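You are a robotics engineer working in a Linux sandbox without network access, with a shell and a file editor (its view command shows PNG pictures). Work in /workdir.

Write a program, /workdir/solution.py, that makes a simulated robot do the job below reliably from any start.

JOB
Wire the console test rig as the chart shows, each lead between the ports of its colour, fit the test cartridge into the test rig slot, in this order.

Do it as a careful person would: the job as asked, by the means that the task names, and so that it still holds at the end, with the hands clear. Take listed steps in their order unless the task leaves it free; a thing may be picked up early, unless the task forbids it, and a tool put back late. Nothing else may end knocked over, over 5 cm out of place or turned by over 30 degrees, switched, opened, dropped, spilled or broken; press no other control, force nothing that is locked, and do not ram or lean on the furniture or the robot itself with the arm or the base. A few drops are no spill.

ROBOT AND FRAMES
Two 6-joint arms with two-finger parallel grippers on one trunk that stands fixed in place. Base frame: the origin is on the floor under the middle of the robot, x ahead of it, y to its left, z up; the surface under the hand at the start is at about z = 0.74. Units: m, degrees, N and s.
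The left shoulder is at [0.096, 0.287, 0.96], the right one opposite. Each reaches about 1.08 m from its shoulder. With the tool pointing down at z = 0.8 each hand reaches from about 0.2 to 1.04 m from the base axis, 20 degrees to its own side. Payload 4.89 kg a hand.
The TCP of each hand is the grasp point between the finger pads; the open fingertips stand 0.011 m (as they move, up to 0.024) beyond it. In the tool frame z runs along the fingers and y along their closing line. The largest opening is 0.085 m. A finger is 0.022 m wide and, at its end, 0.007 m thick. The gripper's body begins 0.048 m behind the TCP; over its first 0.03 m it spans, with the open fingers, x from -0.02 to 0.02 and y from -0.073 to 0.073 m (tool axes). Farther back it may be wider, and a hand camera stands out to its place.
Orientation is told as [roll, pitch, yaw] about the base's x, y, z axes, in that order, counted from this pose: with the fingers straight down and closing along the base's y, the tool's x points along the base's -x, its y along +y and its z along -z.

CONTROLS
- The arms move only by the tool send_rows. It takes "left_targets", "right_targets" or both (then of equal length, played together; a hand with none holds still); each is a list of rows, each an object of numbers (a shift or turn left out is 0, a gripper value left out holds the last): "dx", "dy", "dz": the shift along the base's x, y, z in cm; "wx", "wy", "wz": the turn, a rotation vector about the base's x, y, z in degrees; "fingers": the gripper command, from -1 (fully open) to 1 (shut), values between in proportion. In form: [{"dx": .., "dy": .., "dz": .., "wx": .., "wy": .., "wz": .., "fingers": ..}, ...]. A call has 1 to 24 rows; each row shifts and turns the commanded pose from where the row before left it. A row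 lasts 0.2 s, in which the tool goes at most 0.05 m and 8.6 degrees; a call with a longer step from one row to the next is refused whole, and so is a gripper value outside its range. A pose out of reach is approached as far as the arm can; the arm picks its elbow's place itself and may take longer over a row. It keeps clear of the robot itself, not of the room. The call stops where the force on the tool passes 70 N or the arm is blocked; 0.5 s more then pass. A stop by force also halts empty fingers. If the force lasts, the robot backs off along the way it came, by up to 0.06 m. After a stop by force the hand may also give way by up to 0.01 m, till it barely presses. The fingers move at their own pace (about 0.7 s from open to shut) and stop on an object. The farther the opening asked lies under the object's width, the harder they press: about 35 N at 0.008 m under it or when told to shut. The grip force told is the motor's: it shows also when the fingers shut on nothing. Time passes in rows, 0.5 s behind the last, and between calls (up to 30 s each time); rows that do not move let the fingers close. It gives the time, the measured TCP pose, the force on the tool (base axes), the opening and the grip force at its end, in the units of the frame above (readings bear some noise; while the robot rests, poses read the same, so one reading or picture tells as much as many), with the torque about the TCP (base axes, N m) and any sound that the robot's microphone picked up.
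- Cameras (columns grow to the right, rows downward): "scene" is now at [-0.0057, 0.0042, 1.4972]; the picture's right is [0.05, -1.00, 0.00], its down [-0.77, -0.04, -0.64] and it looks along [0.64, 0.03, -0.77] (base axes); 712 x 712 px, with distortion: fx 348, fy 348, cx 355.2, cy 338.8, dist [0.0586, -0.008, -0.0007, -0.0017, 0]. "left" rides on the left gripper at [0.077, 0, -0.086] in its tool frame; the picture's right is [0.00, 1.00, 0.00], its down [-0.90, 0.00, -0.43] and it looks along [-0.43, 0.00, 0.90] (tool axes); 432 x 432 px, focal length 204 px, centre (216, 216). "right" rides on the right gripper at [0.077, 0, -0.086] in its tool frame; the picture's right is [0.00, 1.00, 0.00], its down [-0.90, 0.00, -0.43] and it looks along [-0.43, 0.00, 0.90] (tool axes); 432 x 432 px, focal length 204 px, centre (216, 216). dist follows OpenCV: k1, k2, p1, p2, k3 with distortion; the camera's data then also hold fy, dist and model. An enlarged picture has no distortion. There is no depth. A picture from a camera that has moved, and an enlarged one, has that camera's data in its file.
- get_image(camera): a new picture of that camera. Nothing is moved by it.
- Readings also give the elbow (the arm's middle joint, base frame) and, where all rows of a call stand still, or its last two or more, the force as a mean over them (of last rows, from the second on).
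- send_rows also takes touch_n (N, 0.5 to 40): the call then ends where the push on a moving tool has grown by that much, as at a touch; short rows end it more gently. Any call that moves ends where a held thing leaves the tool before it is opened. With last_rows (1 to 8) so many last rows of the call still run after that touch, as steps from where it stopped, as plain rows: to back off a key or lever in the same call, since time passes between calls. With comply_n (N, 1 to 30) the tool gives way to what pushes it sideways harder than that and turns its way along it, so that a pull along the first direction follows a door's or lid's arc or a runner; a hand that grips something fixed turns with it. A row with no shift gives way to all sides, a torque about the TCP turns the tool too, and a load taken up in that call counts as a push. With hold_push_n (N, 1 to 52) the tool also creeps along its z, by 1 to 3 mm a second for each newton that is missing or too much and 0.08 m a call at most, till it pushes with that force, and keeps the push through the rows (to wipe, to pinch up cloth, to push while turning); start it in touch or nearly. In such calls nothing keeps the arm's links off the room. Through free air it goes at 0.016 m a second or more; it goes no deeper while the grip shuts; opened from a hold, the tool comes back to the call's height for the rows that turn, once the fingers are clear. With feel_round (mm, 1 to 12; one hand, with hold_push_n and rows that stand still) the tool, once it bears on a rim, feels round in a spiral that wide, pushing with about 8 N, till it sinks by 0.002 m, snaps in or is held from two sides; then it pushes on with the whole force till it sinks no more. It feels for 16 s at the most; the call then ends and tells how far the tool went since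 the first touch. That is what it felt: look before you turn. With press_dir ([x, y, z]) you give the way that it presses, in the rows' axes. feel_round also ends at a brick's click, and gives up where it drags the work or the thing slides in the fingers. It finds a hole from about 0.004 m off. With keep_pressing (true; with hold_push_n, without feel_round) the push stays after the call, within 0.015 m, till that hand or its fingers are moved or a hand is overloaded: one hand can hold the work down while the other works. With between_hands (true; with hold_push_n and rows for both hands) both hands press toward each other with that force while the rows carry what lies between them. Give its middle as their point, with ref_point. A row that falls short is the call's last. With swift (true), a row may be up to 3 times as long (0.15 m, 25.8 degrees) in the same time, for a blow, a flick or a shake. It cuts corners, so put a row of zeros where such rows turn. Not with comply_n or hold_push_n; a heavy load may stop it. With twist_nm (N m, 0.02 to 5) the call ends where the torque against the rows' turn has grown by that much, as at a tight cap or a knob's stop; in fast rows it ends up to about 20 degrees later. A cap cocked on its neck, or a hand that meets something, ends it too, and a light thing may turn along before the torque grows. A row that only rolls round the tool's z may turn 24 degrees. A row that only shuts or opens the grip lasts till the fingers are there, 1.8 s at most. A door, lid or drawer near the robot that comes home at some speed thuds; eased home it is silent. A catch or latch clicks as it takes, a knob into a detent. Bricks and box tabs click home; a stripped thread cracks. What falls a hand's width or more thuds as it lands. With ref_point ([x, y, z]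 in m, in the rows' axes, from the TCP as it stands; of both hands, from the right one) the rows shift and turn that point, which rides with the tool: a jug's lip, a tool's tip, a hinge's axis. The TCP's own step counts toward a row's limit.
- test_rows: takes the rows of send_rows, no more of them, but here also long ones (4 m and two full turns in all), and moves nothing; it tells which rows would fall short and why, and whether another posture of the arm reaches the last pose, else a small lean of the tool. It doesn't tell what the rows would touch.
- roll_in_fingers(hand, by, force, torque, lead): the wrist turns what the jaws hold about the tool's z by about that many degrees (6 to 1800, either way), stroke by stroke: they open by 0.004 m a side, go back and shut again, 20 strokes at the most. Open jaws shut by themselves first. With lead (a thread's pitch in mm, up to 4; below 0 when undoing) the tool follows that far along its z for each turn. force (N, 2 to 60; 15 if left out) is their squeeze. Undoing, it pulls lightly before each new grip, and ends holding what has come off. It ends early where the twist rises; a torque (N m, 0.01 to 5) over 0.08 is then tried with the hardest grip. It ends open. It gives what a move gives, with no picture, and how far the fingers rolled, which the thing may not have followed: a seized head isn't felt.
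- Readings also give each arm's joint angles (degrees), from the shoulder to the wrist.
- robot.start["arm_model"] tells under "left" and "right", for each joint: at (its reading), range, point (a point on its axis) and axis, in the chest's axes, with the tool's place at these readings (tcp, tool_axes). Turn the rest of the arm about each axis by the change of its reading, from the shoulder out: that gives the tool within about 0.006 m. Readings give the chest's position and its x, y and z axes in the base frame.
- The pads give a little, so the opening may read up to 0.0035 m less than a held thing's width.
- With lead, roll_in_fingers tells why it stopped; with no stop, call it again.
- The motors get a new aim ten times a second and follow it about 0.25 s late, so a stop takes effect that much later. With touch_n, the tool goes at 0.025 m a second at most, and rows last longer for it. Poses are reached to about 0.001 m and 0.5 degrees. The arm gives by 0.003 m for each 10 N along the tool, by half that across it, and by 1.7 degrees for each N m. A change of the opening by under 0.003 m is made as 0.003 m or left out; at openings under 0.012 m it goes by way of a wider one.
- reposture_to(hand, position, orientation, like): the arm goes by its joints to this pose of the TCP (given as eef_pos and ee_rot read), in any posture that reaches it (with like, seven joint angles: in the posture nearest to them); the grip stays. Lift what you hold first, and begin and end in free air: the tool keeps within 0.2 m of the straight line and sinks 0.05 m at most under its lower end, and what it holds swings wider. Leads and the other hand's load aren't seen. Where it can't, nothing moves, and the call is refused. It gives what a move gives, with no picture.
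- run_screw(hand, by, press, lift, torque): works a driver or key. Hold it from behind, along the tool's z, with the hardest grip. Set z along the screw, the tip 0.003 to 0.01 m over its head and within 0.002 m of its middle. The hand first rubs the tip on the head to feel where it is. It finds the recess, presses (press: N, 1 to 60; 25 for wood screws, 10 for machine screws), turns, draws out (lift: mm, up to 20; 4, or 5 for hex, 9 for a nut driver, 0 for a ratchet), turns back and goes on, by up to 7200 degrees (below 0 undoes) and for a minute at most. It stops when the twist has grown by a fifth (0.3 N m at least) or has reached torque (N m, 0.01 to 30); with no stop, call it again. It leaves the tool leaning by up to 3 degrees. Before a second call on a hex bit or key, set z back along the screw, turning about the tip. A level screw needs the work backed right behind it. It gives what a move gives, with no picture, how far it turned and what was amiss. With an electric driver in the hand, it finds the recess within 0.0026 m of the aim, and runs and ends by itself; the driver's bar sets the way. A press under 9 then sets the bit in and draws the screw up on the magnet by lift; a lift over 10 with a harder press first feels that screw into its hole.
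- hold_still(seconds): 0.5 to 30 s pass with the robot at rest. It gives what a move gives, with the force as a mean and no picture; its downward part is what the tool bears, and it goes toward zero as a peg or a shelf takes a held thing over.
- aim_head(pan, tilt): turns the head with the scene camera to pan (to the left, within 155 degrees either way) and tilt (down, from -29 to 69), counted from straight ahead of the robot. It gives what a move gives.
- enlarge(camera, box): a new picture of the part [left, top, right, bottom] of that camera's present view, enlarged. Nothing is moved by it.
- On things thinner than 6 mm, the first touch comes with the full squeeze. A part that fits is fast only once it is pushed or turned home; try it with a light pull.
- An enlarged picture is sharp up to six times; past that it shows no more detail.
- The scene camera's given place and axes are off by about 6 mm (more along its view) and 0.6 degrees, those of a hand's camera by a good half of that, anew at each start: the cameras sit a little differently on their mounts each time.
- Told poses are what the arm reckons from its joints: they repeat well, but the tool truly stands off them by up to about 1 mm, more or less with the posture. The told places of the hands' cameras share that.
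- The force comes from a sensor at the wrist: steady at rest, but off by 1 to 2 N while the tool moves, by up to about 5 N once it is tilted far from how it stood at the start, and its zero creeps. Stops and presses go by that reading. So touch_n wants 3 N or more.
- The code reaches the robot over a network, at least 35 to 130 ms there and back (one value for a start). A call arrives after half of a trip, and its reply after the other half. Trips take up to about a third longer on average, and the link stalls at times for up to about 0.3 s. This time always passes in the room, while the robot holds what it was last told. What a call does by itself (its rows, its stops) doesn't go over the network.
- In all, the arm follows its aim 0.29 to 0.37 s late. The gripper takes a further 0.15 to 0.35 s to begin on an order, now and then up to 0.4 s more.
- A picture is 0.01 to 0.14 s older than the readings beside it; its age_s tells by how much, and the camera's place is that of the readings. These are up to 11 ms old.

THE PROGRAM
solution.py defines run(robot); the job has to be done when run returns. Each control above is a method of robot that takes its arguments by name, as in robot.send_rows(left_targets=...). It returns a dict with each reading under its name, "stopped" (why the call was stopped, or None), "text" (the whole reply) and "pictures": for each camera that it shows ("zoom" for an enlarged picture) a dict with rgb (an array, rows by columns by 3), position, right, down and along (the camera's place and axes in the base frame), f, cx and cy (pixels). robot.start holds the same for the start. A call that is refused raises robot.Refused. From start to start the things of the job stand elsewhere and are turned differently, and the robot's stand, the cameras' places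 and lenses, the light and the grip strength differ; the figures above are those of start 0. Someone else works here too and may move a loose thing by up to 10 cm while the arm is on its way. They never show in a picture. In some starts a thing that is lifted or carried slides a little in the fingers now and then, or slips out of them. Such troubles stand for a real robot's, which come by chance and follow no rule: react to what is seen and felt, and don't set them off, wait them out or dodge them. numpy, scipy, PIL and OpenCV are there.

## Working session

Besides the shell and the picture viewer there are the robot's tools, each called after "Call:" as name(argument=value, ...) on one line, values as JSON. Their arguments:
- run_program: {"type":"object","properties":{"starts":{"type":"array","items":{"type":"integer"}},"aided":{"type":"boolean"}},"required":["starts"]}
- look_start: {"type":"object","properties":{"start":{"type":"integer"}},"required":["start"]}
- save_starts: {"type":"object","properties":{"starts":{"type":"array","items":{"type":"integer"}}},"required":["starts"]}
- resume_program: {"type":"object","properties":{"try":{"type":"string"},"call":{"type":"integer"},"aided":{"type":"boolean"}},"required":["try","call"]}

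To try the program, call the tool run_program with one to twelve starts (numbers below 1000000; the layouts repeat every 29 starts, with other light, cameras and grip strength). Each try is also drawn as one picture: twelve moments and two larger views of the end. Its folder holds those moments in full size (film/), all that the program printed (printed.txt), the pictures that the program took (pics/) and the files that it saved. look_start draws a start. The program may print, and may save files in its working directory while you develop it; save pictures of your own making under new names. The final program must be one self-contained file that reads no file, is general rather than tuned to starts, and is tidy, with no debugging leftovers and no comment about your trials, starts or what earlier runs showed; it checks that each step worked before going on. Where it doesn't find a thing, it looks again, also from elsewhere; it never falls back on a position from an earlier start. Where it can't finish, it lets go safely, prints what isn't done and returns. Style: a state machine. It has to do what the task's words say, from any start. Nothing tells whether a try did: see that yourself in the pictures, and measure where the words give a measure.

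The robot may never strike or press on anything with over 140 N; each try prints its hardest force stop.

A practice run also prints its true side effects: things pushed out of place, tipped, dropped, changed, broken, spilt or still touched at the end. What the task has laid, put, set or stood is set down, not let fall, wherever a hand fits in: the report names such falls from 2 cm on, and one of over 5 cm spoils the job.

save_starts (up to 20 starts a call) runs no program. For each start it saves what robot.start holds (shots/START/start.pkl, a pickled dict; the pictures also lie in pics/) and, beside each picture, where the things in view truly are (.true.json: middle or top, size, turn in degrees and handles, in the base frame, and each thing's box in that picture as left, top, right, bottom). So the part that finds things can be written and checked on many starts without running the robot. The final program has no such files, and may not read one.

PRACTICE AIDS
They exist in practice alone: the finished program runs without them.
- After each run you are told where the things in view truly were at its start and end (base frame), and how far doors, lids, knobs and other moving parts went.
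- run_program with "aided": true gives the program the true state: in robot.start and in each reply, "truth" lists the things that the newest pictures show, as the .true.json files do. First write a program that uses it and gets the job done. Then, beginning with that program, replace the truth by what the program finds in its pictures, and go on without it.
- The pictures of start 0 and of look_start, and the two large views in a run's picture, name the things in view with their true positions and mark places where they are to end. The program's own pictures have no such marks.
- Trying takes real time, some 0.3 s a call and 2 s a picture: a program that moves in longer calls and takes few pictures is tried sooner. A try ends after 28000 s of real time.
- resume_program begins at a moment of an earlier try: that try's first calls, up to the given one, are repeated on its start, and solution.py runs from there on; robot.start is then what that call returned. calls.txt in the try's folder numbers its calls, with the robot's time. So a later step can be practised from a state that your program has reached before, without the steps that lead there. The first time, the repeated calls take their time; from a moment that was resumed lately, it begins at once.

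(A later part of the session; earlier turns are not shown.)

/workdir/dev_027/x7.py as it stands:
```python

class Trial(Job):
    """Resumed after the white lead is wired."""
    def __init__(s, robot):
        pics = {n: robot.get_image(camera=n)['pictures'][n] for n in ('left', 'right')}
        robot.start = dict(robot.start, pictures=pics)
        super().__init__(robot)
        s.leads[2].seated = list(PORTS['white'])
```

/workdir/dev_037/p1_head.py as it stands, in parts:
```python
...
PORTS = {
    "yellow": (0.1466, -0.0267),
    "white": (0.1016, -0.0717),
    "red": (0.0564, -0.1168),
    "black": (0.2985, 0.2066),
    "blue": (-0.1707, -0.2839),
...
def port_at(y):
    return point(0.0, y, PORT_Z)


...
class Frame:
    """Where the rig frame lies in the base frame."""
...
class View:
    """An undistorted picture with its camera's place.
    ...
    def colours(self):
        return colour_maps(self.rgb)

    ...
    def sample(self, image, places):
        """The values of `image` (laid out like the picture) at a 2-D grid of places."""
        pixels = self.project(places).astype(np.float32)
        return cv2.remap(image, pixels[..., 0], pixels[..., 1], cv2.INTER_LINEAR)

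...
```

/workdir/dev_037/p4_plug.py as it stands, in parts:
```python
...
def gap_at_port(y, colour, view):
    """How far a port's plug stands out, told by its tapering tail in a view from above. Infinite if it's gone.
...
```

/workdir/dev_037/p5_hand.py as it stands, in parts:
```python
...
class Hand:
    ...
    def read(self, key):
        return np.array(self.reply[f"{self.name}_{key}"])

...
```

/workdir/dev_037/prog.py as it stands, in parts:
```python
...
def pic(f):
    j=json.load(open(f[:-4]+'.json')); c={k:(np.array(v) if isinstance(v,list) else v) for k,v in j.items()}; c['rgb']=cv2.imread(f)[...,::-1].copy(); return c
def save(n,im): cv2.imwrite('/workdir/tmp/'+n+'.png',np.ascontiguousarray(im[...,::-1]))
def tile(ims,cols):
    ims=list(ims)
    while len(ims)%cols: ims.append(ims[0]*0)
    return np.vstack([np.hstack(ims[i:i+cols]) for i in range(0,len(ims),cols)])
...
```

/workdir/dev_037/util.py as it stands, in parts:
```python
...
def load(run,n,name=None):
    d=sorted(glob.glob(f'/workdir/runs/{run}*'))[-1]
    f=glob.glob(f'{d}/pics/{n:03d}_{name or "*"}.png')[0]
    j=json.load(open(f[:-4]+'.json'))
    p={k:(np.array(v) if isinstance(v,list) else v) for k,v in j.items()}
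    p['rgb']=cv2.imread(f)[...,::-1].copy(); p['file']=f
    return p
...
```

View /workdir/tmp/b.png

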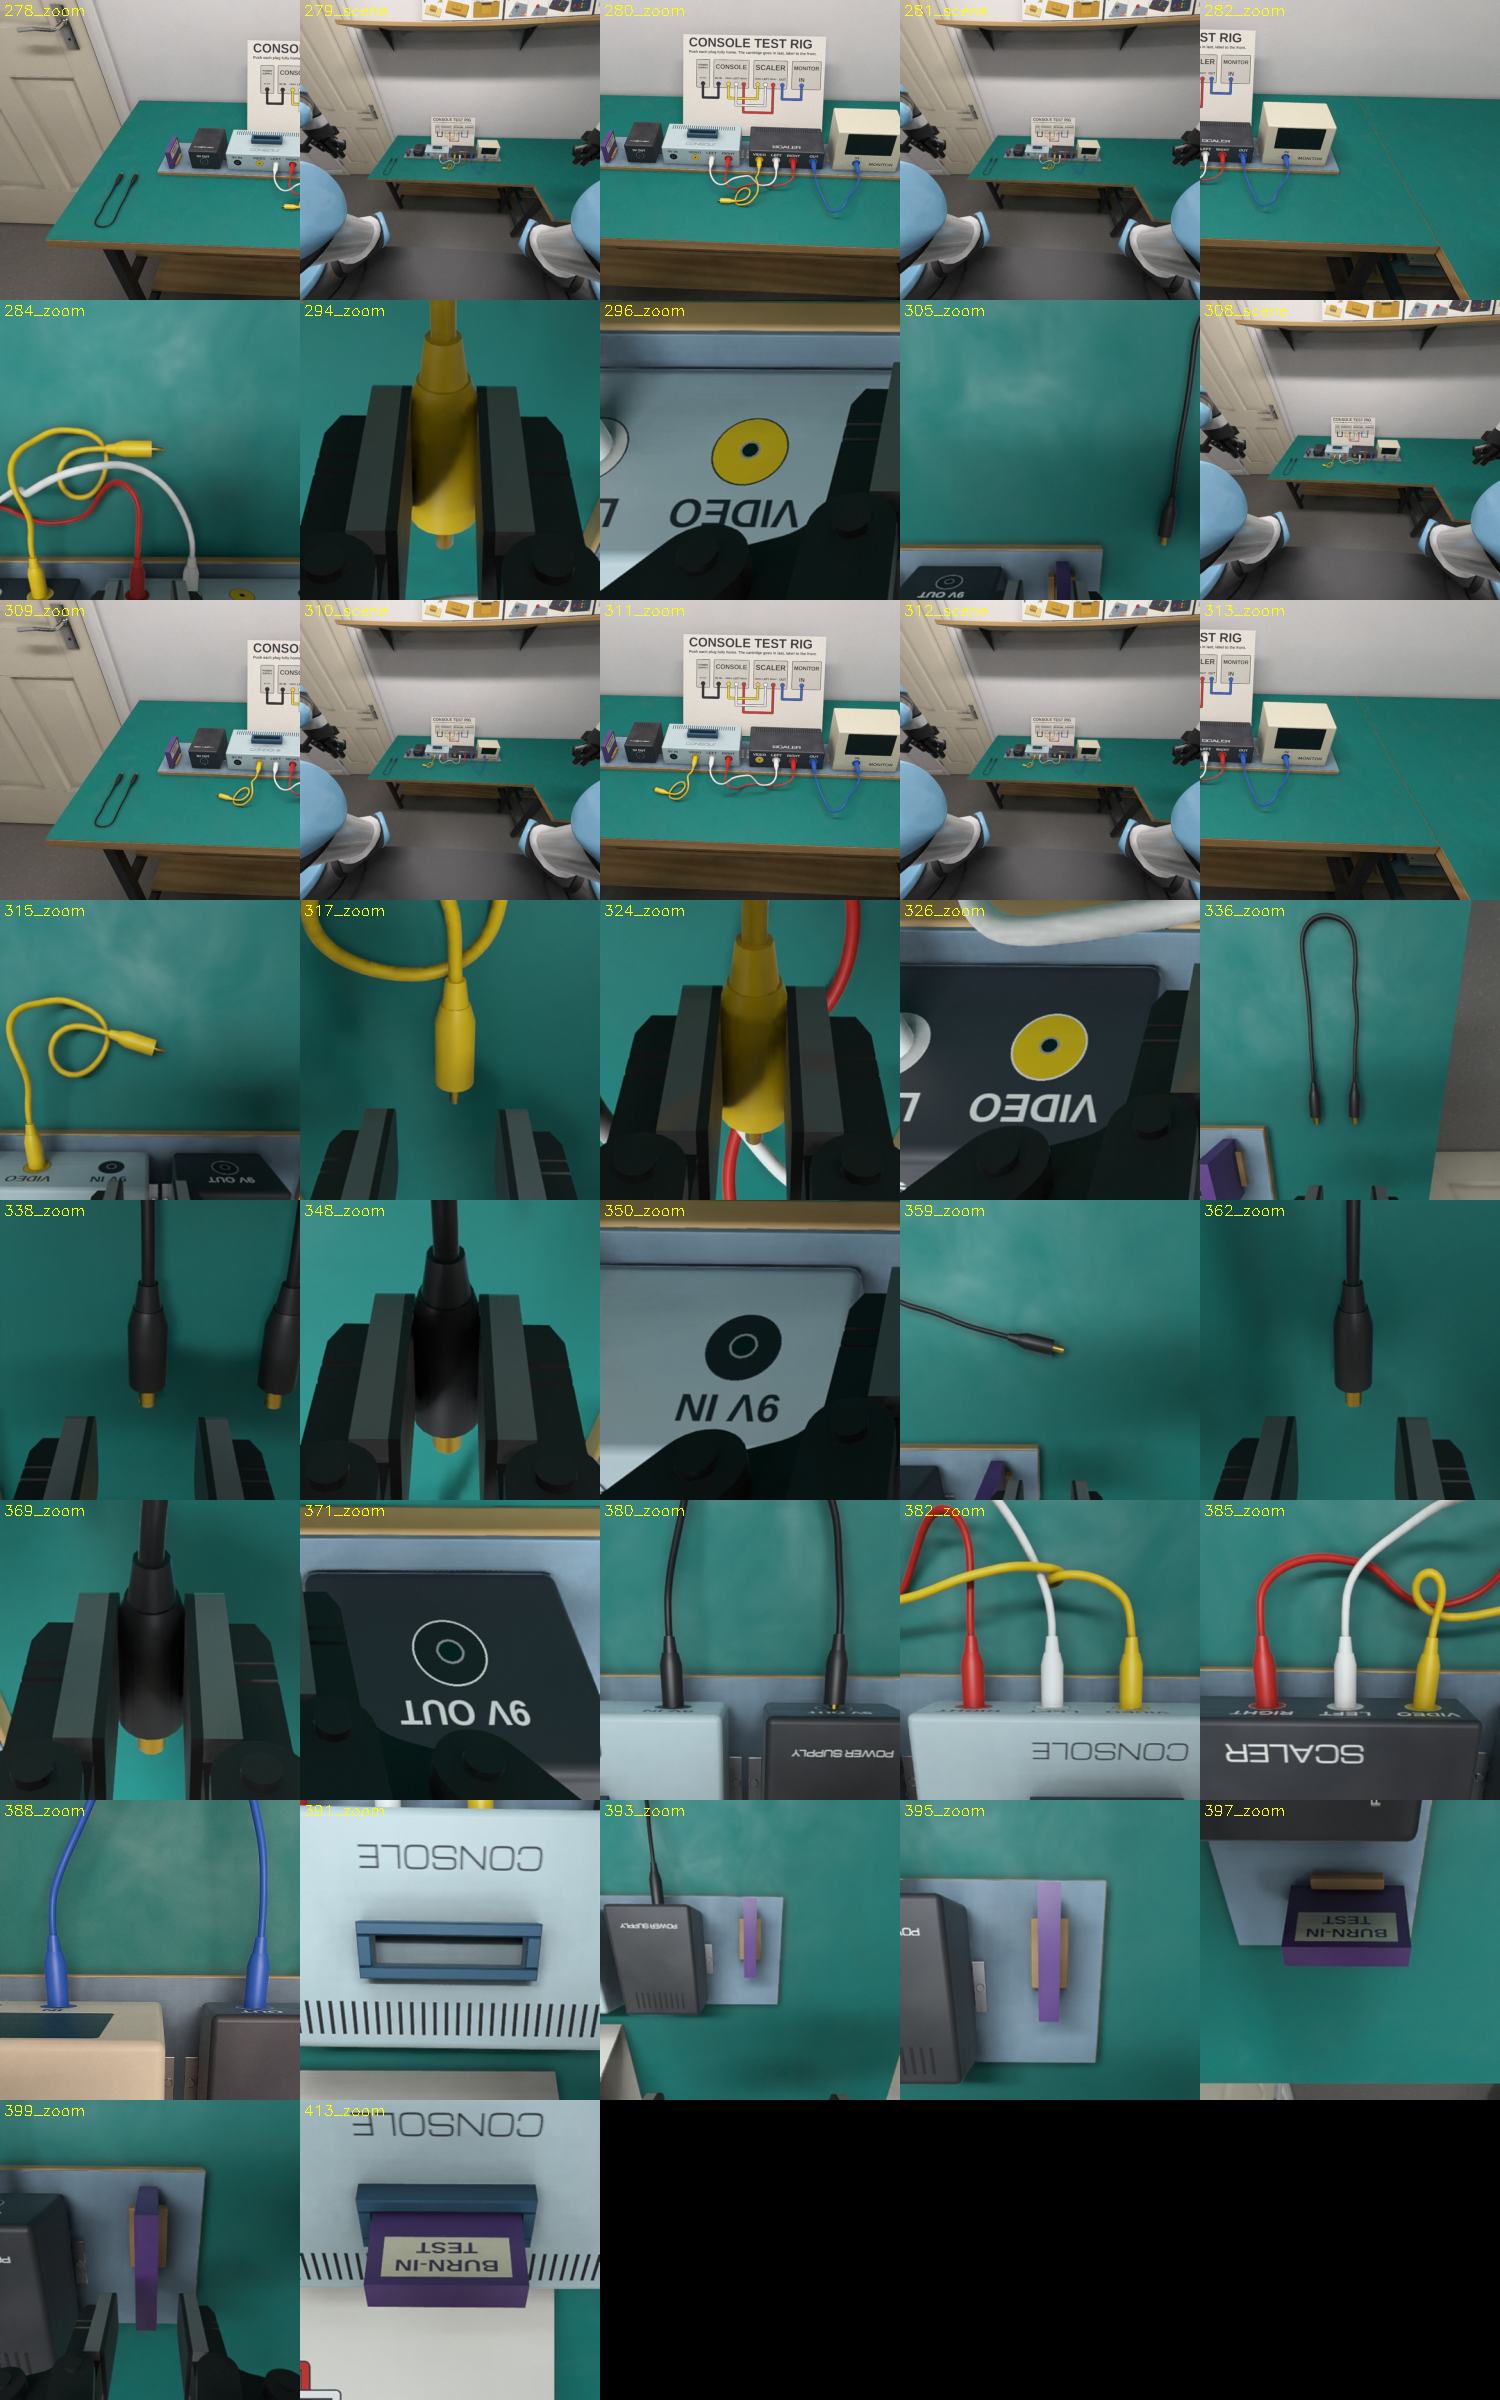

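View /workdir/tmp/c.png

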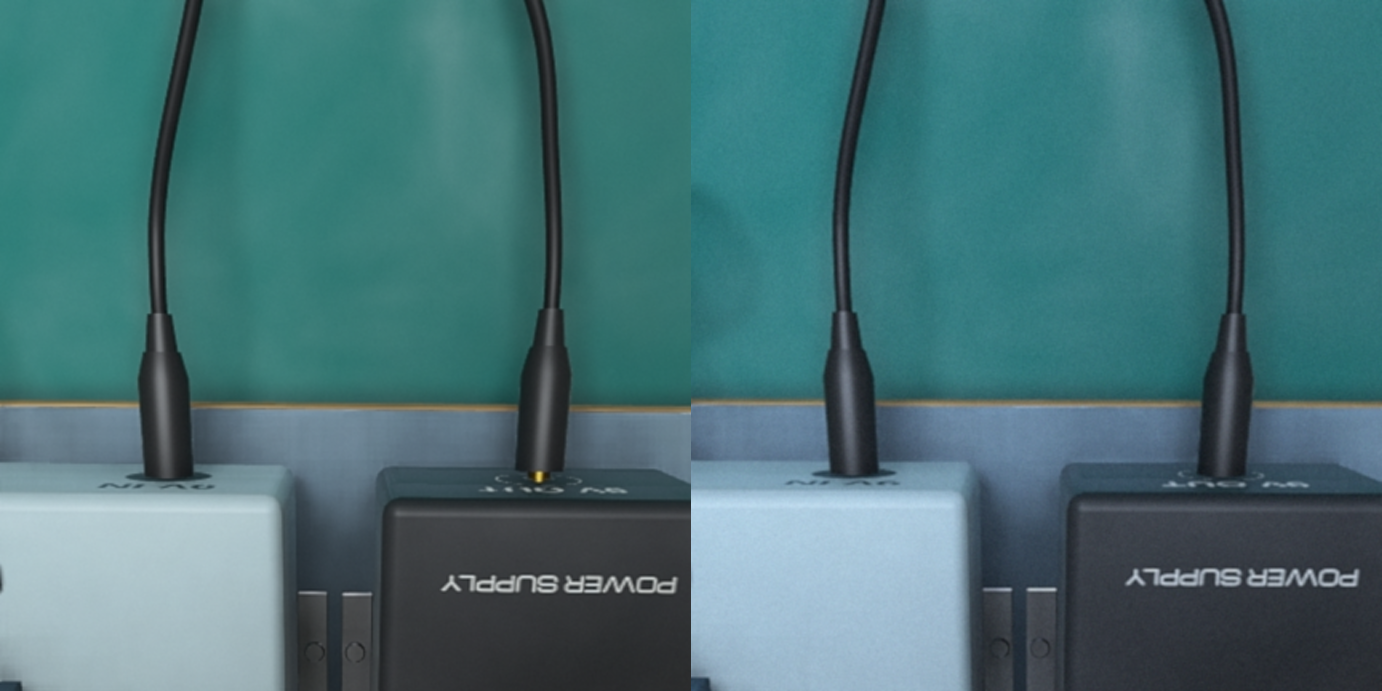

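```bash
cd /workdir; tail -52 runs/039_start725/calls.txt | head -26; cat runs/039_start725/pics/371_zoom.json | head -50; ls dev; cat dev/x7.py
```

```text
317 573.4 s send_rows
318 573.5 s enlarge
319 574.7 s send_rows
320 575.6 s send_rows
321 578.1 s send_rows
322 579.6 s send_rows
323 581.2 s send_rows
324 583.5 s send_rows
325 583.6 s enlarge
326 586.6 s send_rows
327 586.7 s enlarge
328 589.0 s send_rows
329 589.9 s send_rows
330 591.1 s send_rows
331 594.1 s send_rows
332 595.6 s send_rows
333 597.0 s send_rows
334 598.5 s send_rows
335 600.4 s send_rows
336 600.5 s enlarge
337 602.0 s send_rows
338 602.1 s enlarge
339 603.8 s send_rows
340 603.9 s enlarge
341 608.3 s send_rows
342 611.6 s send_rows
{"position": [0.6176, 0.2632, 0.8861], "right": [0.0136, 0.9999, 0.002], "down": [0.7018, -0.011, 0.7123], "along": [0.7122, -0.0083, -0.7019], "f": 978.5, "cx": -79.2, "cy": -30.7, "age_s": 0.038}base.py
base2.py
build.sh
colstat.py
cset.py
ctest.py
ctest2.py
e1.py
e2.py
e3.py
e4.py
e5.py
e6.py
ed.py
ends.py
mont.py
p1_head.py
p2_colour.py
p3_rig.py
p4_plug.py
p4_z_cartridge.py
p5_hand.py
p5_z_grasp.py
p6_job.py
prog.py
rec.py
seq.py
sum1.py
sum2.py
t1.py
t10.py
t11.py
t12.py
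t13.py
t14.py
t15.py
t16.py
t17.py
t18.py
t19.py
t2.py
t20.py
t21.py
t22.py
t23.py
t24.py
t25.py
t3.py
t4.py
t5.py
t6.py
t7.py
t8.py
t9.py
tail.py
util.py
wset.py
wtest.py
wtest2.py
wtest3.py
wtest4.py
wtest5.py
wtest6.py
wtest7.py
x1.py
x2.py
x3.py
x4.py
x5.py
x6.py
x7.py
x8.py
x9.py

class Trial(Job):
    """Resumes 029_start475 with its calibration."""
    def survey(s):
        s.scene_frame = Frame([0.6172033380395885, 0.05717515193942533, 0.0], -3.127572215744494)
        for hand, (o, yaw, m) in zip(s.hands, [([0.610740655907507, 0.05556928207044141, 0.0001382944124225552], -3.5924360776633733, [0.0035564563245619693, -0.0004753516748607501, -0.006349171265564652, 0.0038627224651649364, -0.000873829722775361, -0.0005904364361111969]), ([0.6097495651785236, 0.05476678888633839, 0.0005161785347544288], -3.7342877641928554, [-0.004185647430163197, -0.0014977799076165777, 0.0018641309803447011, 0.0015170492371358272, -0.001229577293278409, 0.0010204196082048236])]):
            hand.set_frame(Frame(o, yaw)); hand.mount = np.array(m)
        for lead in s.leads: lead.seated = list(PORTS[lead.colour])
        s.hand = s.hands[0] if s.hands[0].pose.position[2] < s.hands[1].pose.position[2] else s.hands[1]
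        if s.robot.start['time_s'] > 600:
            red = s.leads[1]; red.seated = [PORTS['red'][1]]; red.place = point(-0.1, -0.35, LYING_Z); red.layings = [(red.seated[0], -1)]
        return s.choose_lead
    def __init__(s, robot):
        replies = {n: robot.get_image(camera=n) for n in ('left', 'right')}
        robot.start = {**robot.hold_still(seconds=0.5), 'pictures': {n: r['pictures'][n] for n, r in replies.items()}}
        super().__init__(robot)
```

```bash
cd /workdir && sed -n 60,110p dev/tail.py; grep -n "LOG(" dev/p5_hand.py dev/p6_job.py | cut -c1-220; cat dev/wset.py; cat dev/wtest.py
```

```text
    elif kind == 'pushed': note('pushed', a[0], mm(a[1]), a[2])
    elif kind == 'wiring': note('gaps', mm(a[2])); RECORD.append(dict(kind=kind, view=slim(a[0]), middle=a[1], truth=[(t['name'], j.hand.frame.to_rig(np.array(t['centre']))) for t in TRUTH[0] or [] if 'plug' in t['name']]))
    elif kind == 'cartridge':
        t = [(j.hand.frame.to_rig(np.array(t['centre'])), t['tilt']) for t in TRUTH[0] or [] if 'cartridge' in t['name']]
        note(kind, a[0] and (a[0].middle, a[0].axes.T.round(2).tolist(), a[0].label_seen), t)
    elif kind in ('cand', 'hang', 'collar', 'choice'): pass
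    else: note(kind, *a)
def run(robot):
    SPY[0] = Spy(robot)
    try:
        globals().get('Trial', Job)(SPY[0]).run()
    except Exception:
        traceback.print_exc(); LINES.append(traceback.format_exc())
    finally:
        open('log.txt', 'w').write('\n'.join(LINES) + '\n'); pickle.dump((RECORD, SPY[0].texts), open('out.pkl', 'wb'))
        states = [l.split()[3] for l in LINES if ' == ' in l]
        print({s: states.count(s) for s in ('survey', 'find_plug', 'sight_plug', 'take_plug', 'push_plug', 'put_down', 'recover', 'unplug', 'back_off', 'find_cartridge', 'stand_cartridge') if s in states})
dev/p5_hand.py:173:        LOG('move', self.name, finished, self.reply['stopped'], reached - position, np.degrees(Rotation.from_matrix(reached_axes @ axes.T).magnitude()), poses[-1], options)
dev/p5_hand.py:193:        LOG('settle', self.measured()[0] - self.aim[0], Rotation.from_matrix(self.measured()[1] @ self.aim[1].T).as_rotvec(degrees=True))
dev/p6_job.py:71:            LOG('state', state.__name__, self)
dev/p6_job.py:131:            LOG('calib', hand.name, frame, mount, misses)
dev/p6_job.py:171:            LOG('spot', lead.colour, lead.place)
dev/p6_job.py:179:            LOG('slot', leeway, frame and (frame.to_base(SLOT) - SLOT, frame.yaw))
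dev/p6_job.py:248:            LOG('found', plugs, plan)
dev/p6_job.py:325:        LOG('close', self.plug, plug or self.plug, plug is not None, True, view)
dev/p6_job.py:351:        LOG('gripped', plug, (back, opening), hand.actual.position - pose.position, hand.width, self.hold)
dev/p6_job.py:400:            LOG('choice', choice, room, reached)
dev/p6_job.py:437:        LOG('hang', self)
dev/p6_job.py:450:            LOG('stretches', len(holds))
dev/p6_job.py:461:        LOG('cord', pose, hand.width, hand.actual.position - pose.position)
dev/p6_job.py:469:        LOG('cord', hand.width)
dev/p6_job.py:475:        LOG('cord', hand.width)
dev/p6_job.py:503:        LOG('inhand', guess, plug or guess, plug is not None, plug is fits[0], view, self)
dev/p6_job.py:519:            LOG('port', None if pixel is None else view.at_height(pixel, PORT_Z) - port)
dev/p6_job.py:550:        LOG('pushed', hand.sounds, self.hold.plug(hand.actual).front - port, hand.read('force'), self)
dev/p6_job.py:570:        LOG('unplug', hand.actual.position - pose.position, hand.width)
dev/p6_job.py:590:            LOG('wiring', view, middle, [gap for _, _, gap in plugs])
dev/p6_job.py:648:        LOG('cartridge', self.cartridge)
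dev/p6_job.py:664:        LOG('grasp', grasp)
dev/p6_job.py:676:        LOG('taken', hand.width, short)
dev/p6_job.py:715:        LOG('cpush', hand.sounds, hand.actual.carries(grasp.foot) - SLOT, hand.read('force'))
dev/p6_job.py:719:            LOG('cfeel', hand.sounds, hand.actual.carries(grasp.foot) - SLOT, hand.read('force'))
dev/p6_job.py:731:            LOG('label', contrast)
exec(open('/workdir/dev/prog.py').read())
from multiprocessing import Pool
def one(d):
    fs=sorted(glob.glob(d+'/pics/*_zoom.png'),key=lambda f:int(os.path.basename(f).split('_')[0]))
    F=[json.load(open(f[:-4]+'.json'))['f'] for f in fs]
    sf=find_rig(View(pic(fs[0]),Frame()))
    if not sf: return []
    cals=[]
    for k in (1,6):
        fr=find_rig(View(pic(fs[k]),sf))
        if not fr: return []
        fr=sf.then(fr); S=[]
        for f in fs[k+1:k+5]:
            v=View(pic(f),fr)
            S+=[(v.picture,p,px) for ps in PORTS.values() for p in ps for px in [find_port(v,p)] if px is not None]
        if len(S)<6: return []
        cals.append(adjust(fr,S)[:2])
    out=[]
    for f,foc in zip(fs,F):
        if abs(foc-629.5)<25:
            c=pic(f); best=None
            for fr,m in cals:
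                v=View(c,fr,m)
                mid=min((0.25,0.10,-0.07,-0.23),key=lambda y:abs(y-v.position[1]))
                pl=[(col,y) for col,ys in PORTS.items() for y in ys if abs(y-mid)<0.07]
                sc=sum(half_widths(Plug(port_at(y),0.0),col,v,-np.arange(.016,.05,.0005),0.004).mean() for col,y in pl)-sum(abs(gap_at_port(y,col,v)) for col,y in pl)*.05
                if best is None or sc>best[0]: best=(sc,fr,m,mid)
            out.append((f,best[1].origin,best[1].yaw,best[2],best[3]))
    return out
ds=[d for r in ('020','021','022','027','028','029') for d in sorted(glob.glob(f'/workdir/runs/{r}_*'))]
with Pool(8) as p: R=p.map(one,ds)
print([ (os.path.basename(d)[4:],len(r)) for d,r in zip(ds,R) if len(r)!=4])
pickle.dump(sum(R,[]),open('/workdir/tmp/wset.pkl','wb'))
exec(open('/workdir/dev/prog.py').read())
W=pickle.load(open('/workdir/tmp/wset.pkl','rb'))
ex=[]
for f,o,yaw,m,mid in W:
    v=View(pic(f),Frame(o,yaw),m)
    pl=[(col,y) for col,ys in PORTS.items() for y in ys if abs(y-mid)<0.07]
    g=np.array([gap_at_port(y,col,v) for col,y in pl]); least=np.clip(g.min(),0,0.005)
    ex.append((g-least).max())
    if ex[-1]>0.0024: print(f[14:],mid,[c for c,_ in pl],g*1000)
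print(len(ex),np.percentile(np.array(ex)*1000,[50,90,95,99,100]))
```

```bash
cd /workdir && cat > solution.py <<'P'
import numpy as np
def run(robot):
    print(robot.start['text'])
    r = robot.enlarge(camera='left', box=[150., 230., 280., 360.])
    for t in r.get('truth', []):
        if 'power' in t['name']: print({k: t[k] for k in t if k in ('name', 'centre', 'yaw', 'tilt')})
P
```

```text
(no output)
```

Call:
resume_program(try="039_start725", call=331, aided=true)

```text
start 725: the program ran to its end; ended at 594 s after 1 calls; force stops 0; side effects: rig black lead a is still touched; picture: runs/040_start725/film.png
truly, at the start (base frame, m): patch lead middle [0.655, 0.533, 0.743]; power plug middle [0.749, 0.554, 0.746], turned -90.0 degrees; power plug middle [0.749, 0.512, 0.746], turned -90.0 degrees; patch lead middle [0.656, 0.601, 0.743]; phono plug middle [0.748, 0.622, 0.746], turned -90.0 degrees; phono plug middle [0.748, 0.58, 0.746], turned -90.0 degrees; patch lead middle [0.795, 0.581, 0.746]; phono plug middle [0.848, 0.573, 0.746], turned -125.0 degrees; phono plug middle [0.824, 0.539, 0.746], turned -125.0 degrees; patch lead middle [0.583, -0.475, 0.743]; phono plug middle [0.659, -0.417, 0.746], turned -65.0 degrees; phono plug middle [0.677, -0.455, 0.746], turned -65.0 degrees; patch lead middle [0.756, -0.552, 0.743]; monitor plug middle [0.84, -0.502, 0.746], turned -72.0 degrees; monitor plug middle [0.854, -0.542, 0.746], turned -72.0 degrees; test cartridge middle [0.818, 0.417, 0.785], turned -1.0 degrees
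truly, at the end (base frame, m): patch lead middle [0.684, 0.277, 0.761]; power plug middle [0.773, 0.323, 0.782], turned -92.0 degrees; power plug middle [0.773, 0.231, 0.783], turned -90.0 degrees; patch lead middle [0.719, 0.007, 0.764]; phono plug middle [0.769, -0.092, 0.784], turned -91.0 degrees; phono plug middle [0.771, 0.081, 0.784], turned -92.0 degrees; patch lead middle [0.728, 0.076, 0.785]; phono plug middle [0.772, 0.17, 0.784], turned -87.0 degrees; phono plug middle [0.77, -0.001, 0.784], turned 87.0 degrees; patch lead middle [0.7, 0.04, 0.795]; phono plug middle [0.769, -0.047, 0.783], turned -90.0 degrees; phono plug middle [0.771, 0.126, 0.783], turned -93.0 degrees; patch lead middle [0.679, -0.196, 0.779]; monitor plug middle [0.769, -0.259, 0.784], turned -91.0 degrees; monitor plug middle [0.771, -0.146, 0.784], turned 90.0 degrees; test cartridge middle [0.819, 0.417, 0.785], turned -1.0 degrees
time_s: 594.1
left_eef_pos: [0.7677, 0.322, 0.8022]
left_ee_rot: [0.2, -11.0, -0.7]
left_force: [7.1, 0.1, -2.5]
left_ft_torque: [-0.06, -0.26, -0.02]
left_gripper_width: 0.0121
left_grip_force: 41.2
left_joint angles: [-3.1, 39.4, 0.0, 93.5, 143.9, 89.5, -3.7]
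left_elbow: [0.3299, 0.4278, 1.2879]
right_eef_pos: [0.4197, -0.5498, 1.1199]
right_ee_rot: [-0.1, 0.0, 0.2]
right_force: [0.1, 0.2, 0.2]
right_ft_torque: [-0.03, 0.01, 0.03]
right_gripper_width: 0.0236
right_grip_force: 0.1
right_joint angles: [-40.3, -18.4, 0.0, 108.6, 90.2, 90.0, -40.6]
right_elbow: [-0.038, -0.328, 1.363]
left joints allow a turn about the tool's z of: [170.0, -170.0]
chest position: [0.0003, 0.0, 0.9601]
chest axes: [[1.0, -0.0001, -0.0003], [0.0001, 1.0, 0.0], [0.0003, 0.0, 1.0]]
head pan, tilt: [2.1, 37.6]
heard: snap
stopped in row 12 (left hand): the force on the tool changed by as much as was asked; the commanded pose now lies on the row's line, as far along as the tool got
{'name': 'power plug', 'centre': [0.773, 0.323, 0.782], 'yaw': -92.0, 'tilt': 95}
{'name': 'power plug', 'centre': [0.773, 0.231, 0.783], 'yaw': -90.0, 'tilt': 92}
```

Call:
resume_program(try="039_start725", call=332, aided=true)

```text
start 725: the program ran to its end; ended at 596 s after 1 calls; force stops 0; side effects: rig black lead a is still touched; picture: runs/041_start725/film.png
truly, at the start (base frame, m): patch lead middle [0.655, 0.533, 0.743]; power plug middle [0.749, 0.554, 0.746], turned -90.0 degrees; power plug middle [0.749, 0.512, 0.746], turned -90.0 degrees; patch lead middle [0.656, 0.601, 0.743]; phono plug middle [0.748, 0.622, 0.746], turned -90.0 degrees; phono plug middle [0.748, 0.58, 0.746], turned -90.0 degrees; patch lead middle [0.795, 0.581, 0.746]; phono plug middle [0.848, 0.573, 0.746], turned -125.0 degrees; phono plug middle [0.824, 0.539, 0.746], turned -125.0 degrees; patch lead middle [0.583, -0.475, 0.743]; phono plug middle [0.659, -0.417, 0.746], turned -65.0 degrees; phono plug middle [0.677, -0.455, 0.746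], turned -65.0 degrees; patch lead middle [0.756, -0.552, 0.743]; monitor plug middle [0.84, -0.502, 0.746], turned -72.0 degrees; monitor plug middle [0.854, -0.542, 0.746], turned -72.0 degrees; test cartridge middle [0.818, 0.417, 0.785], turned -1.0 degrees
truly, at the end (base frame, m): patch lead middle [0.684, 0.278, 0.761]; power plug middle [0.772, 0.323, 0.782], turned -92.0 degrees; power plug middle [0.773, 0.231, 0.783], turned -90.0 degrees; patch lead middle [0.719, 0.007, 0.764]; phono plug middle [0.769, -0.092, 0.784], turned -91.0 degrees; phono plug middle [0.771, 0.081, 0.784], turned -92.0 degrees; patch lead middle [0.728, 0.076, 0.785]; phono plug middle [0.772, 0.17, 0.784], turned -87.0 degrees; phono plug middle [0.77, -0.001, 0.784], turned 87.0 degrees; patch lead middle [0.7, 0.04, 0.795]; phono plug middle [0.769, -0.047, 0.783], turned -90.0 degrees; phono plug middle [0.771, 0.126, 0.783], turned -93.0 degrees; patch lead middle [0.679, -0.196, 0.779]; monitor plug middle [0.769, -0.259, 0.784], turned -91.0 degrees; monitor plug middle [0.771, -0.146, 0.784], turned 90.0 degrees; test cartridge middle [0.819, 0.417, 0.785], turned -1.0 degrees
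time_s: 595.6
left_eef_pos: [0.7665, 0.3221, 0.8021]
left_ee_rot: [0.1, -11.0, -0.7]
left_force: [-0.6, -0.4, -3.0]
left_ft_torque: [0.03, -0.03, -0.02]
left_gripper_width: 0.0121
left_grip_force: 41.2
left_joint angles: [-3.2, 39.4, 0.0, 93.7, 144.0, 89.3, -3.8]
left_elbow: [0.3299, 0.4278, 1.2889]
right_eef_pos: [0.4195, -0.5497, 1.1201]
right_ee_rot: [-0.1, 0.0, 0.2]
right_force: [0.1, -0.2, 0.0]
right_ft_torque: [0.02, 0.02, 0.03]
right_gripper_width: 0.0236
right_grip_force: 0.1
right_joint angles: [-40.3, -18.4, 0.0, 108.6, 90.2, 90.1, -40.6]
right_elbow: [-0.038, -0.328, 1.363]
left joints allow a turn about the tool's z of: [170.0, -170.0]
chest position: [-0.0, 0.0, 0.9601]
chest axes: [[1.0, 0.0001, 0.0], [-0.0001, 1.0, 0.0], [0.0, 0.0, 1.0]]
head pan, tilt: [2.1, 37.6]
stopped in row 4 (left hand): the force on the tool changed by as much as was asked; the commanded pose now lies on the row's line, as far along as the tool got
{'name': 'power plug', 'centre': [0.772, 0.323, 0.782], 'yaw': -92.0, 'tilt': 95}
{'name': 'power plug', 'centre': [0.773, 0.231, 0.783], 'yaw': -90.0, 'tilt': 92}
```

```bash
cd /workdir && grep -h "pushed" runs/03[3456]_*/log.txt runs/02[0356]_*/log.txt runs/01[789]_*/log.txt | python3 -c "
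import sys,re,numpy as np
R=[]
for l in sys.stdin:
    m=re.findall(r'\[([^\]]*)\]',l)
    if len(m)<2: continue
    p=np.array(m[0].split(),float); f=np.array(m[1].split(),float)
    R.append(('snap' in l,*p,*f))
R=np.array(R,float); S=R[R[:,0]==1]
print(len(R),len(S))
print('fx pct',np.percentile(S[:,4],[0,1,5,25,50,75,95,99,100]).round(1))
print(S[S[:,4]>2.0])
print('no snap, fx>2'); N=R[R[:,0]==0]; print(N[N[:,4]>2])
"
```

```text
1193 1113
fx pct [-21.5  -4.3  -3.2  -2.   -1.5  -0.9   0.1   4.4   9.1]
[[ 1.  -0.6  0.6 -0.5  3.5  0.4 -1.8]
 [ 1.  -0.9 -0.  -0.6  4.4  0.2 -0.3]
 [ 1.   2.  -0.8 -0.9  3.4 -1.4 -0.4]
 [ 1.  -2.3 -0.1 -0.6  6.6  1.2 -3.6]
 [ 1.  -0.2  0.1 -0.5  9.1  0.8 -1.3]
 [ 1.   2.6  1.7 -1.4  3.7  0.3 -0.3]
 [ 1.  -0.1  0.5 -1.2  5.1 -1.7 -0.8]
 [ 1.  -1.3 -0.1 -0.8  5.9  0.1 -0.3]
 [ 1.   0.3  0.4 -0.4  2.3  0.7  0. ]
 [ 1.  -1.9 -0.2 -0.3  7.5  1.1 -2. ]
 [ 1.  -0.4 -0.5 -0.7  4.4 -1.9 -0.4]
 [ 1.   0.6  0.3 -0.8  4.5  1.7 -1.2]
 [ 1.   0.8  1.  -0.6  4.1  1.8  0.2]
 [ 1.  -1.5  0.8 -1.6  5.9  1.8 -3.1]
 [ 1.   1.8  1.7 -0.9  6.7  2.4 -1. ]
 [ 1.  -0.3  0.7 -2.2  4.7 -2.  -0.6]
 [ 1.  -1.9  0.9 -0.7  5.4 -0.5 -1.5]]
no snap, fx>2
[[ 0.  -1.5  1.1  0.   2.7  1.1  0.4]
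 [ 0.  -1.8 -0.1 -0.5  5.2  0.7 -2. ]
 [ 0.   0.6  2.1 -1.3  5.1  2.6 -2.9]
 [ 0.  -0.8  1.1 -1.2  4.6  1.7 -1.7]
 [ 0.  -2.7 -0.6 -0.5  5.5 -0.4 -2.6]
 [ 0.  -2.   0.7 -1.   4.4  1.1 -1.9]
 [ 0.  -1.3 -0.9 -0.4  4.2 -0.2 -2.4]]
```

```bash
cd /workdir && cp solution_037.py solution.py && cat dev/prog.py && cp tmp/wset.pkl tmp/wset_old.pkl && sed -e "s/('020','021','022','027','028','029')/('036','037','038','039')/" -e 's/wset.pkl/wset_new.pkl/' dev/wset.py > dev/wset2.py && time python3 dev/wset2.py
```

```text
import glob,json,pickle,sys,time,os
def LOG(*a): LOGS.append(a)
LOGS=[]
for _f in sorted(glob.glob('/workdir/dev/p[0-9]*_*.py')): exec(compile(open(_f).read(),_f,'exec'))
np.set_printoptions(precision=4,suppress=True,linewidth=160)
def pic(f):
    j=json.load(open(f[:-4]+'.json')); c={k:(np.array(v) if isinstance(v,list) else v) for k,v in j.items()}; c['rgb']=cv2.imread(f)[...,::-1].copy(); return c
def save(n,im): cv2.imwrite('/workdir/tmp/'+n+'.png',np.ascontiguousarray(im[...,::-1]))
def tile(ims,cols):
    ims=list(ims)
    while len(ims)%cols: ims.append(ims[0]*0)
    return np.vstack([np.hstack(ims[i:i+cols]) for i in range(0,len(ims),cols)])
def draw_plug(im,view,plug,col=(255,0,255),k=1):
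    for u in view.project(plug.outline(view.position)[0]): cv2.circle(im,tuple(((u+.5)*k*16-8).astype(int)),12,col,-1,cv2.LINE_AA,4)
def draw_box(im,view,box,col=(255,255,0),k=1):
    c=box_points(box); u=((view.project(c)+.5)*k).astype(int)
    for i in range(8):
        for b in (1,2,4):
            if not i&b: cv2.line(im,tuple(u[i]),tuple(u[i|b]),col,1)
PAL=dict(bench=(0,90,0),white=(255,255,255),black=(120,120,120),red=(255,0,0),yellow=(255,255,0),blue=(0,80,255),purple=(200,0,255))
def paint(cm): return np.clip(sum(cm[k][...,None]*np.array(c) for k,c in PAL.items()),0,255).astype(np.uint8)
[('start667', 6), ('start669', 6), ('start670', 5), ('start672', 5), ('start675', 5), ('start676', 5), ('start677', 6), ('start678', 6), ('start680', 5), ('start681', 5), ('start686', 5), ('start688', 5), ('start696', 5), ('start697', 5), ('start698', 5), ('start699', 5), ('start700', 5), ('start701', 5), ('start702', 5), ('start703', 5), ('start704', 5), ('start705', 5), ('start706', 5), ('start707', 5), ('start708', 5), ('start709', 6), ('start710', 5), ('start711', 5), ('start712', 8), ('start713', 6), ('start714', 5), ('start715', 6), ('start716', 5), ('start717', 6), ('start718', 5), ('start719', 5), ('start720', 5), ('start721', 6), ('start722', 5), ('start723', 5), ('start724', 7), ('start725', 6), ('start727', 5), ('start734', 5), ('start736', 5), ('start738', 6), ('start741', 5), ('start746', 5)]
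real	3m21.321s
user	6m33.633s
sys	0m3.960s
```

```bash
cd /workdir && cat > dev/wtest8.py <<'P'
exec(open('/workdir/dev/prog.py').read())
W=pickle.load(open('/workdir/tmp/wset_old.pkl','rb'))+pickle.load(open('/workdir/tmp/wset_new.pkl','rb'))
R=[]
for f,o,yaw,m,mid in W:
    v=View(pic(f),Frame(o,yaw),m)
    if v.position[0]>0.0 or abs(v.position[1]-mid)>0.02: continue
    pl=[(col,y) for col,ys in PORTS.items() for y in ys if abs(y-mid)<0.07]
    g=np.array([gap_at_port(y,col,v) for col,y in pl]); least=np.clip(g.min(),0,0.005)
    for (col,y),gg in zip(pl,g):
        xs=np.arange(-0.010,0.006,0.00025); ys=np.arange(-0.004,0.004,0.00025)
        grid=port_at(y)+xs[:,None,None]*X+ys[:,None]*Y
        gold=v.sample(v.colours['yellow'],grid).sum()*0.0625
        xs=np.arange(-0.045,0.010,0.00025); ys=np.arange(-0.012,0.012,0.00025)
        R.append((f[14:].replace('/pics/','/').replace('_zoom.png','').replace('_start','_'),col,y,gg,gg-least,gold,v.sample(v.rgb,port_at(y)+xs[:,None,None]*X+ys[:,None]*Y),v.position))
pickle.dump(R,open('/workdir/tmp/wplugs.pkl','wb'))
print(len(R),R[0][-1])
N=sorted([r for r in R if r[1]!='yellow'],key=lambda r:-r[5])
print(np.percentile([r[5] for r in N],[50,75,90,95,99]))
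def show(L,name):
    ims=[]
    for r in L:
        im=np.ascontiguousarray(r[6]); im=np.vstack([im,np.zeros((40,im.shape[1],3),np.uint8)])
        for i,t in enumerate((r[0][:7],'%.1f %.1f'%(r[3]*1000,r[4]*1000),'%.1f'%r[5])): cv2.putText(im,t,(2,231+12*i),0,.4,(255,255,255),1)
        ims.append(im)
    save(name,tile(ims,16))
show(N[:48],'a')
show(sorted([r for r in R if np.isfinite(r[3])],key=lambda r:-r[4])[:48],'b')
P
python3 dev/wtest8.py
```

```text
1195 [-0.0263  0.2477  1.0431]
[0. 0. 0. 0. 0.]
```

View /workdir/tmp/a.png

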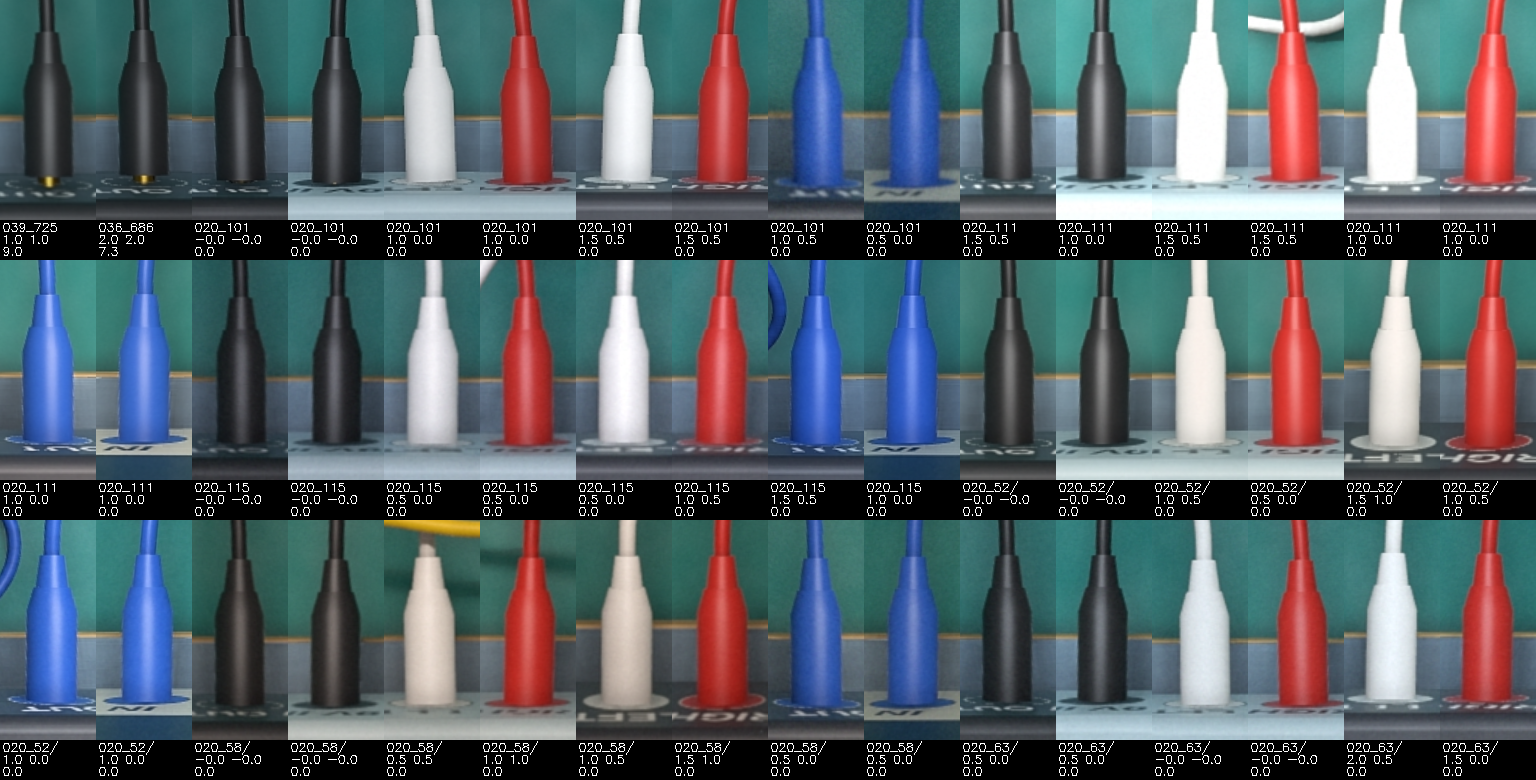

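View /workdir/tmp/b.png

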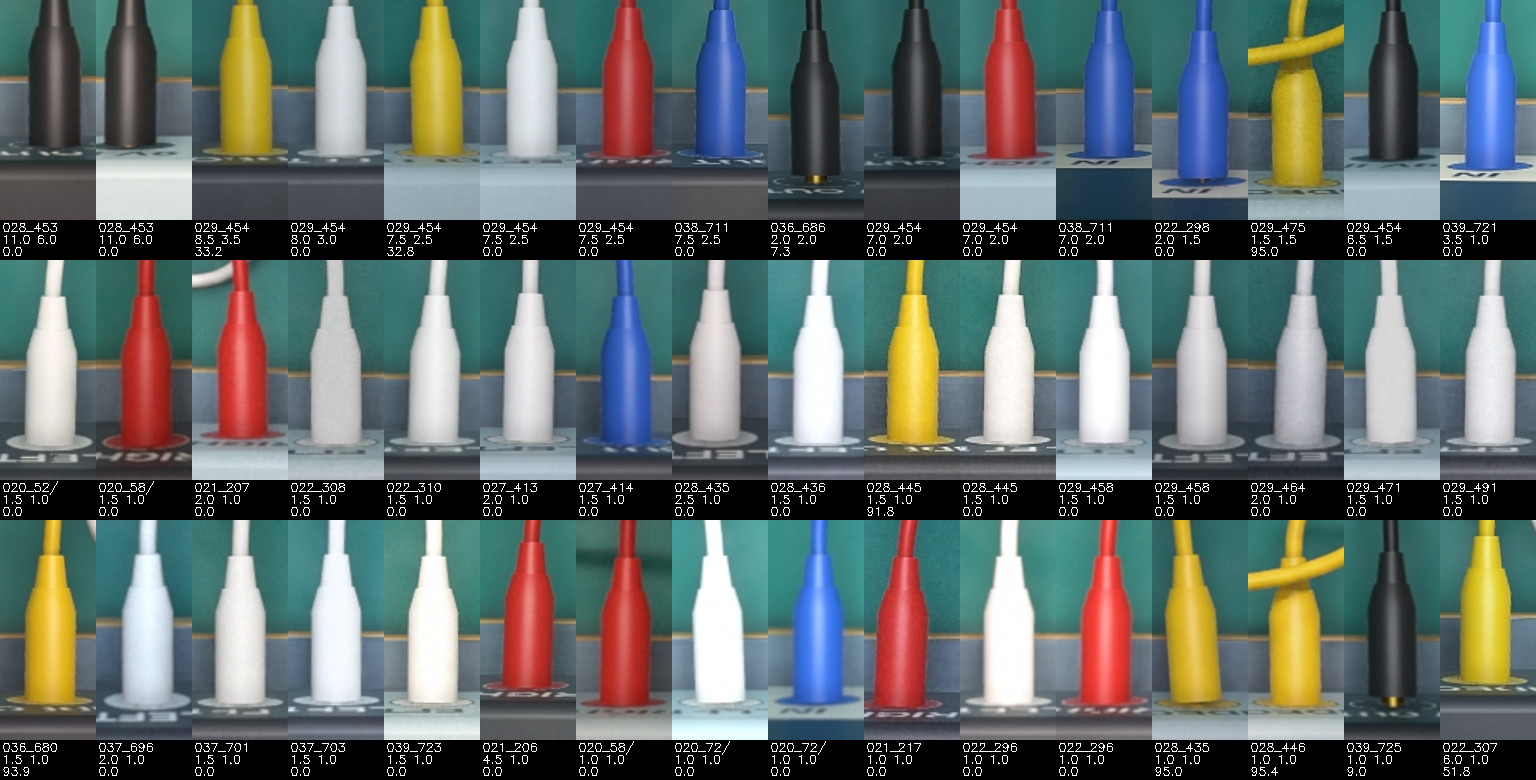

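```bash
cd /workdir && grep -E "black|inhand|pushed|gaps|heard" runs/036_start686/log.txt | tail -24 | cut -c1-200; grep -B4 -E "pushed snap .*\] \[ ?[2-9]\." runs/03[3456]_*/log.txt runs/02[0356]_*/log.txt | grep -E "inhand|pushed|push_plug" | cut -c1-210
cat > solution.py <<'P'
import numpy as np
def run(robot):
    way = np.array([np.cos(np.radians(-0.9)), np.sin(np.radians(-0.9)), 0])
    def rows(d, n): return [dict(zip(('dx', 'dy', 'dz'), map(float, way * d * 100 / n)))] * n
    def tell(name, r):
        z = robot.enlarge(camera='left', box=[170., 250., 260., 340.])
        t = [t for t in z['truth'] if 'power' in t['name'] and t['centre'][1] > 0.3][0]
        print(name, r['left_eef_pos'], r['left_ee_rot'], r['left_force'], r['left_ft_torque'], r['left_gripper_width'], r['text'].partition('heard:')[2][:10].split('\n')[0], (r['stopped'] or '')[:60], t['centre'], t['yaw'], t['tilt'])
    tell('start', robot.start)
    tell('push 15', robot.send_rows(left_targets=rows(0.012, 8), touch_n=15))
    tell('open', robot.send_rows(left_targets=[{'fingers': 1 - 2 * 0.017 / 0.085}]))
    tell('shut', robot.send_rows(left_targets=[{'fingers': 1}]))
    tell('push 15', robot.send_rows(left_targets=rows(0.012, 8), touch_n=15))
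    tell('open', robot.send_rows(left_targets=[{'fingers': 1 - 2 * 0.024 / 0.085}]))
    tell('up', robot.send_rows(left_targets=[{'dz': 1.5, 'dx': -0.3}] * 4))
P
```

```text
218 387.3 inhand moved [ 1.9 -0.  -0.7] p -2.8 (-0.5) 1 1 err[ 3.4 -0.1 -0.5] dyaw 0.6 dpitch -1.5 (true 1) w 0.0125 port 0.2066 1
218 387.3 == sight_port black left
220 390.4 == push_plug black left
224 398.7 heard snap
224 398.7 pushed  snap [ 1.9  0.8 -0.9] [-0.3 -0.8 -0.8]
225 400.3 == let_go black left
227 403.1 == choose_lead black left
227 403.1 == find_plug black left
229 405.9 == sight_plug black left
231 409.6 == take_plug black left
235 415.5 == raise_plug black left
236 417.0 == check_hold black left
238 419.4 inhand moved [ 0.8 -0.  -0.3] p -1.1 (1.0) 1 1 err[ 0.6  0.3 -0.7] dyaw 0.4 dpitch -1.0 (true 2) w 0.0119 port 0.2985 -1.0
238 419.4 == sight_port black left
240 422.4 == push_plug black left
244 429.9 heard snap
244 429.9 pushed  snap [-0.1  0.5 -1.2] [ 5.1 -1.7 -0.8]
245 431.5 == let_go black left
247 434.3 == choose_lead black left
249 436.1 gaps [0.5 2.5]
251 437.7 gaps [1.5 1.5 1.5]
253 439.3 gaps [1.5 1.5 1. ]
256 447.5 gaps [0.5 1. ]
275 484.9 heard snap
```

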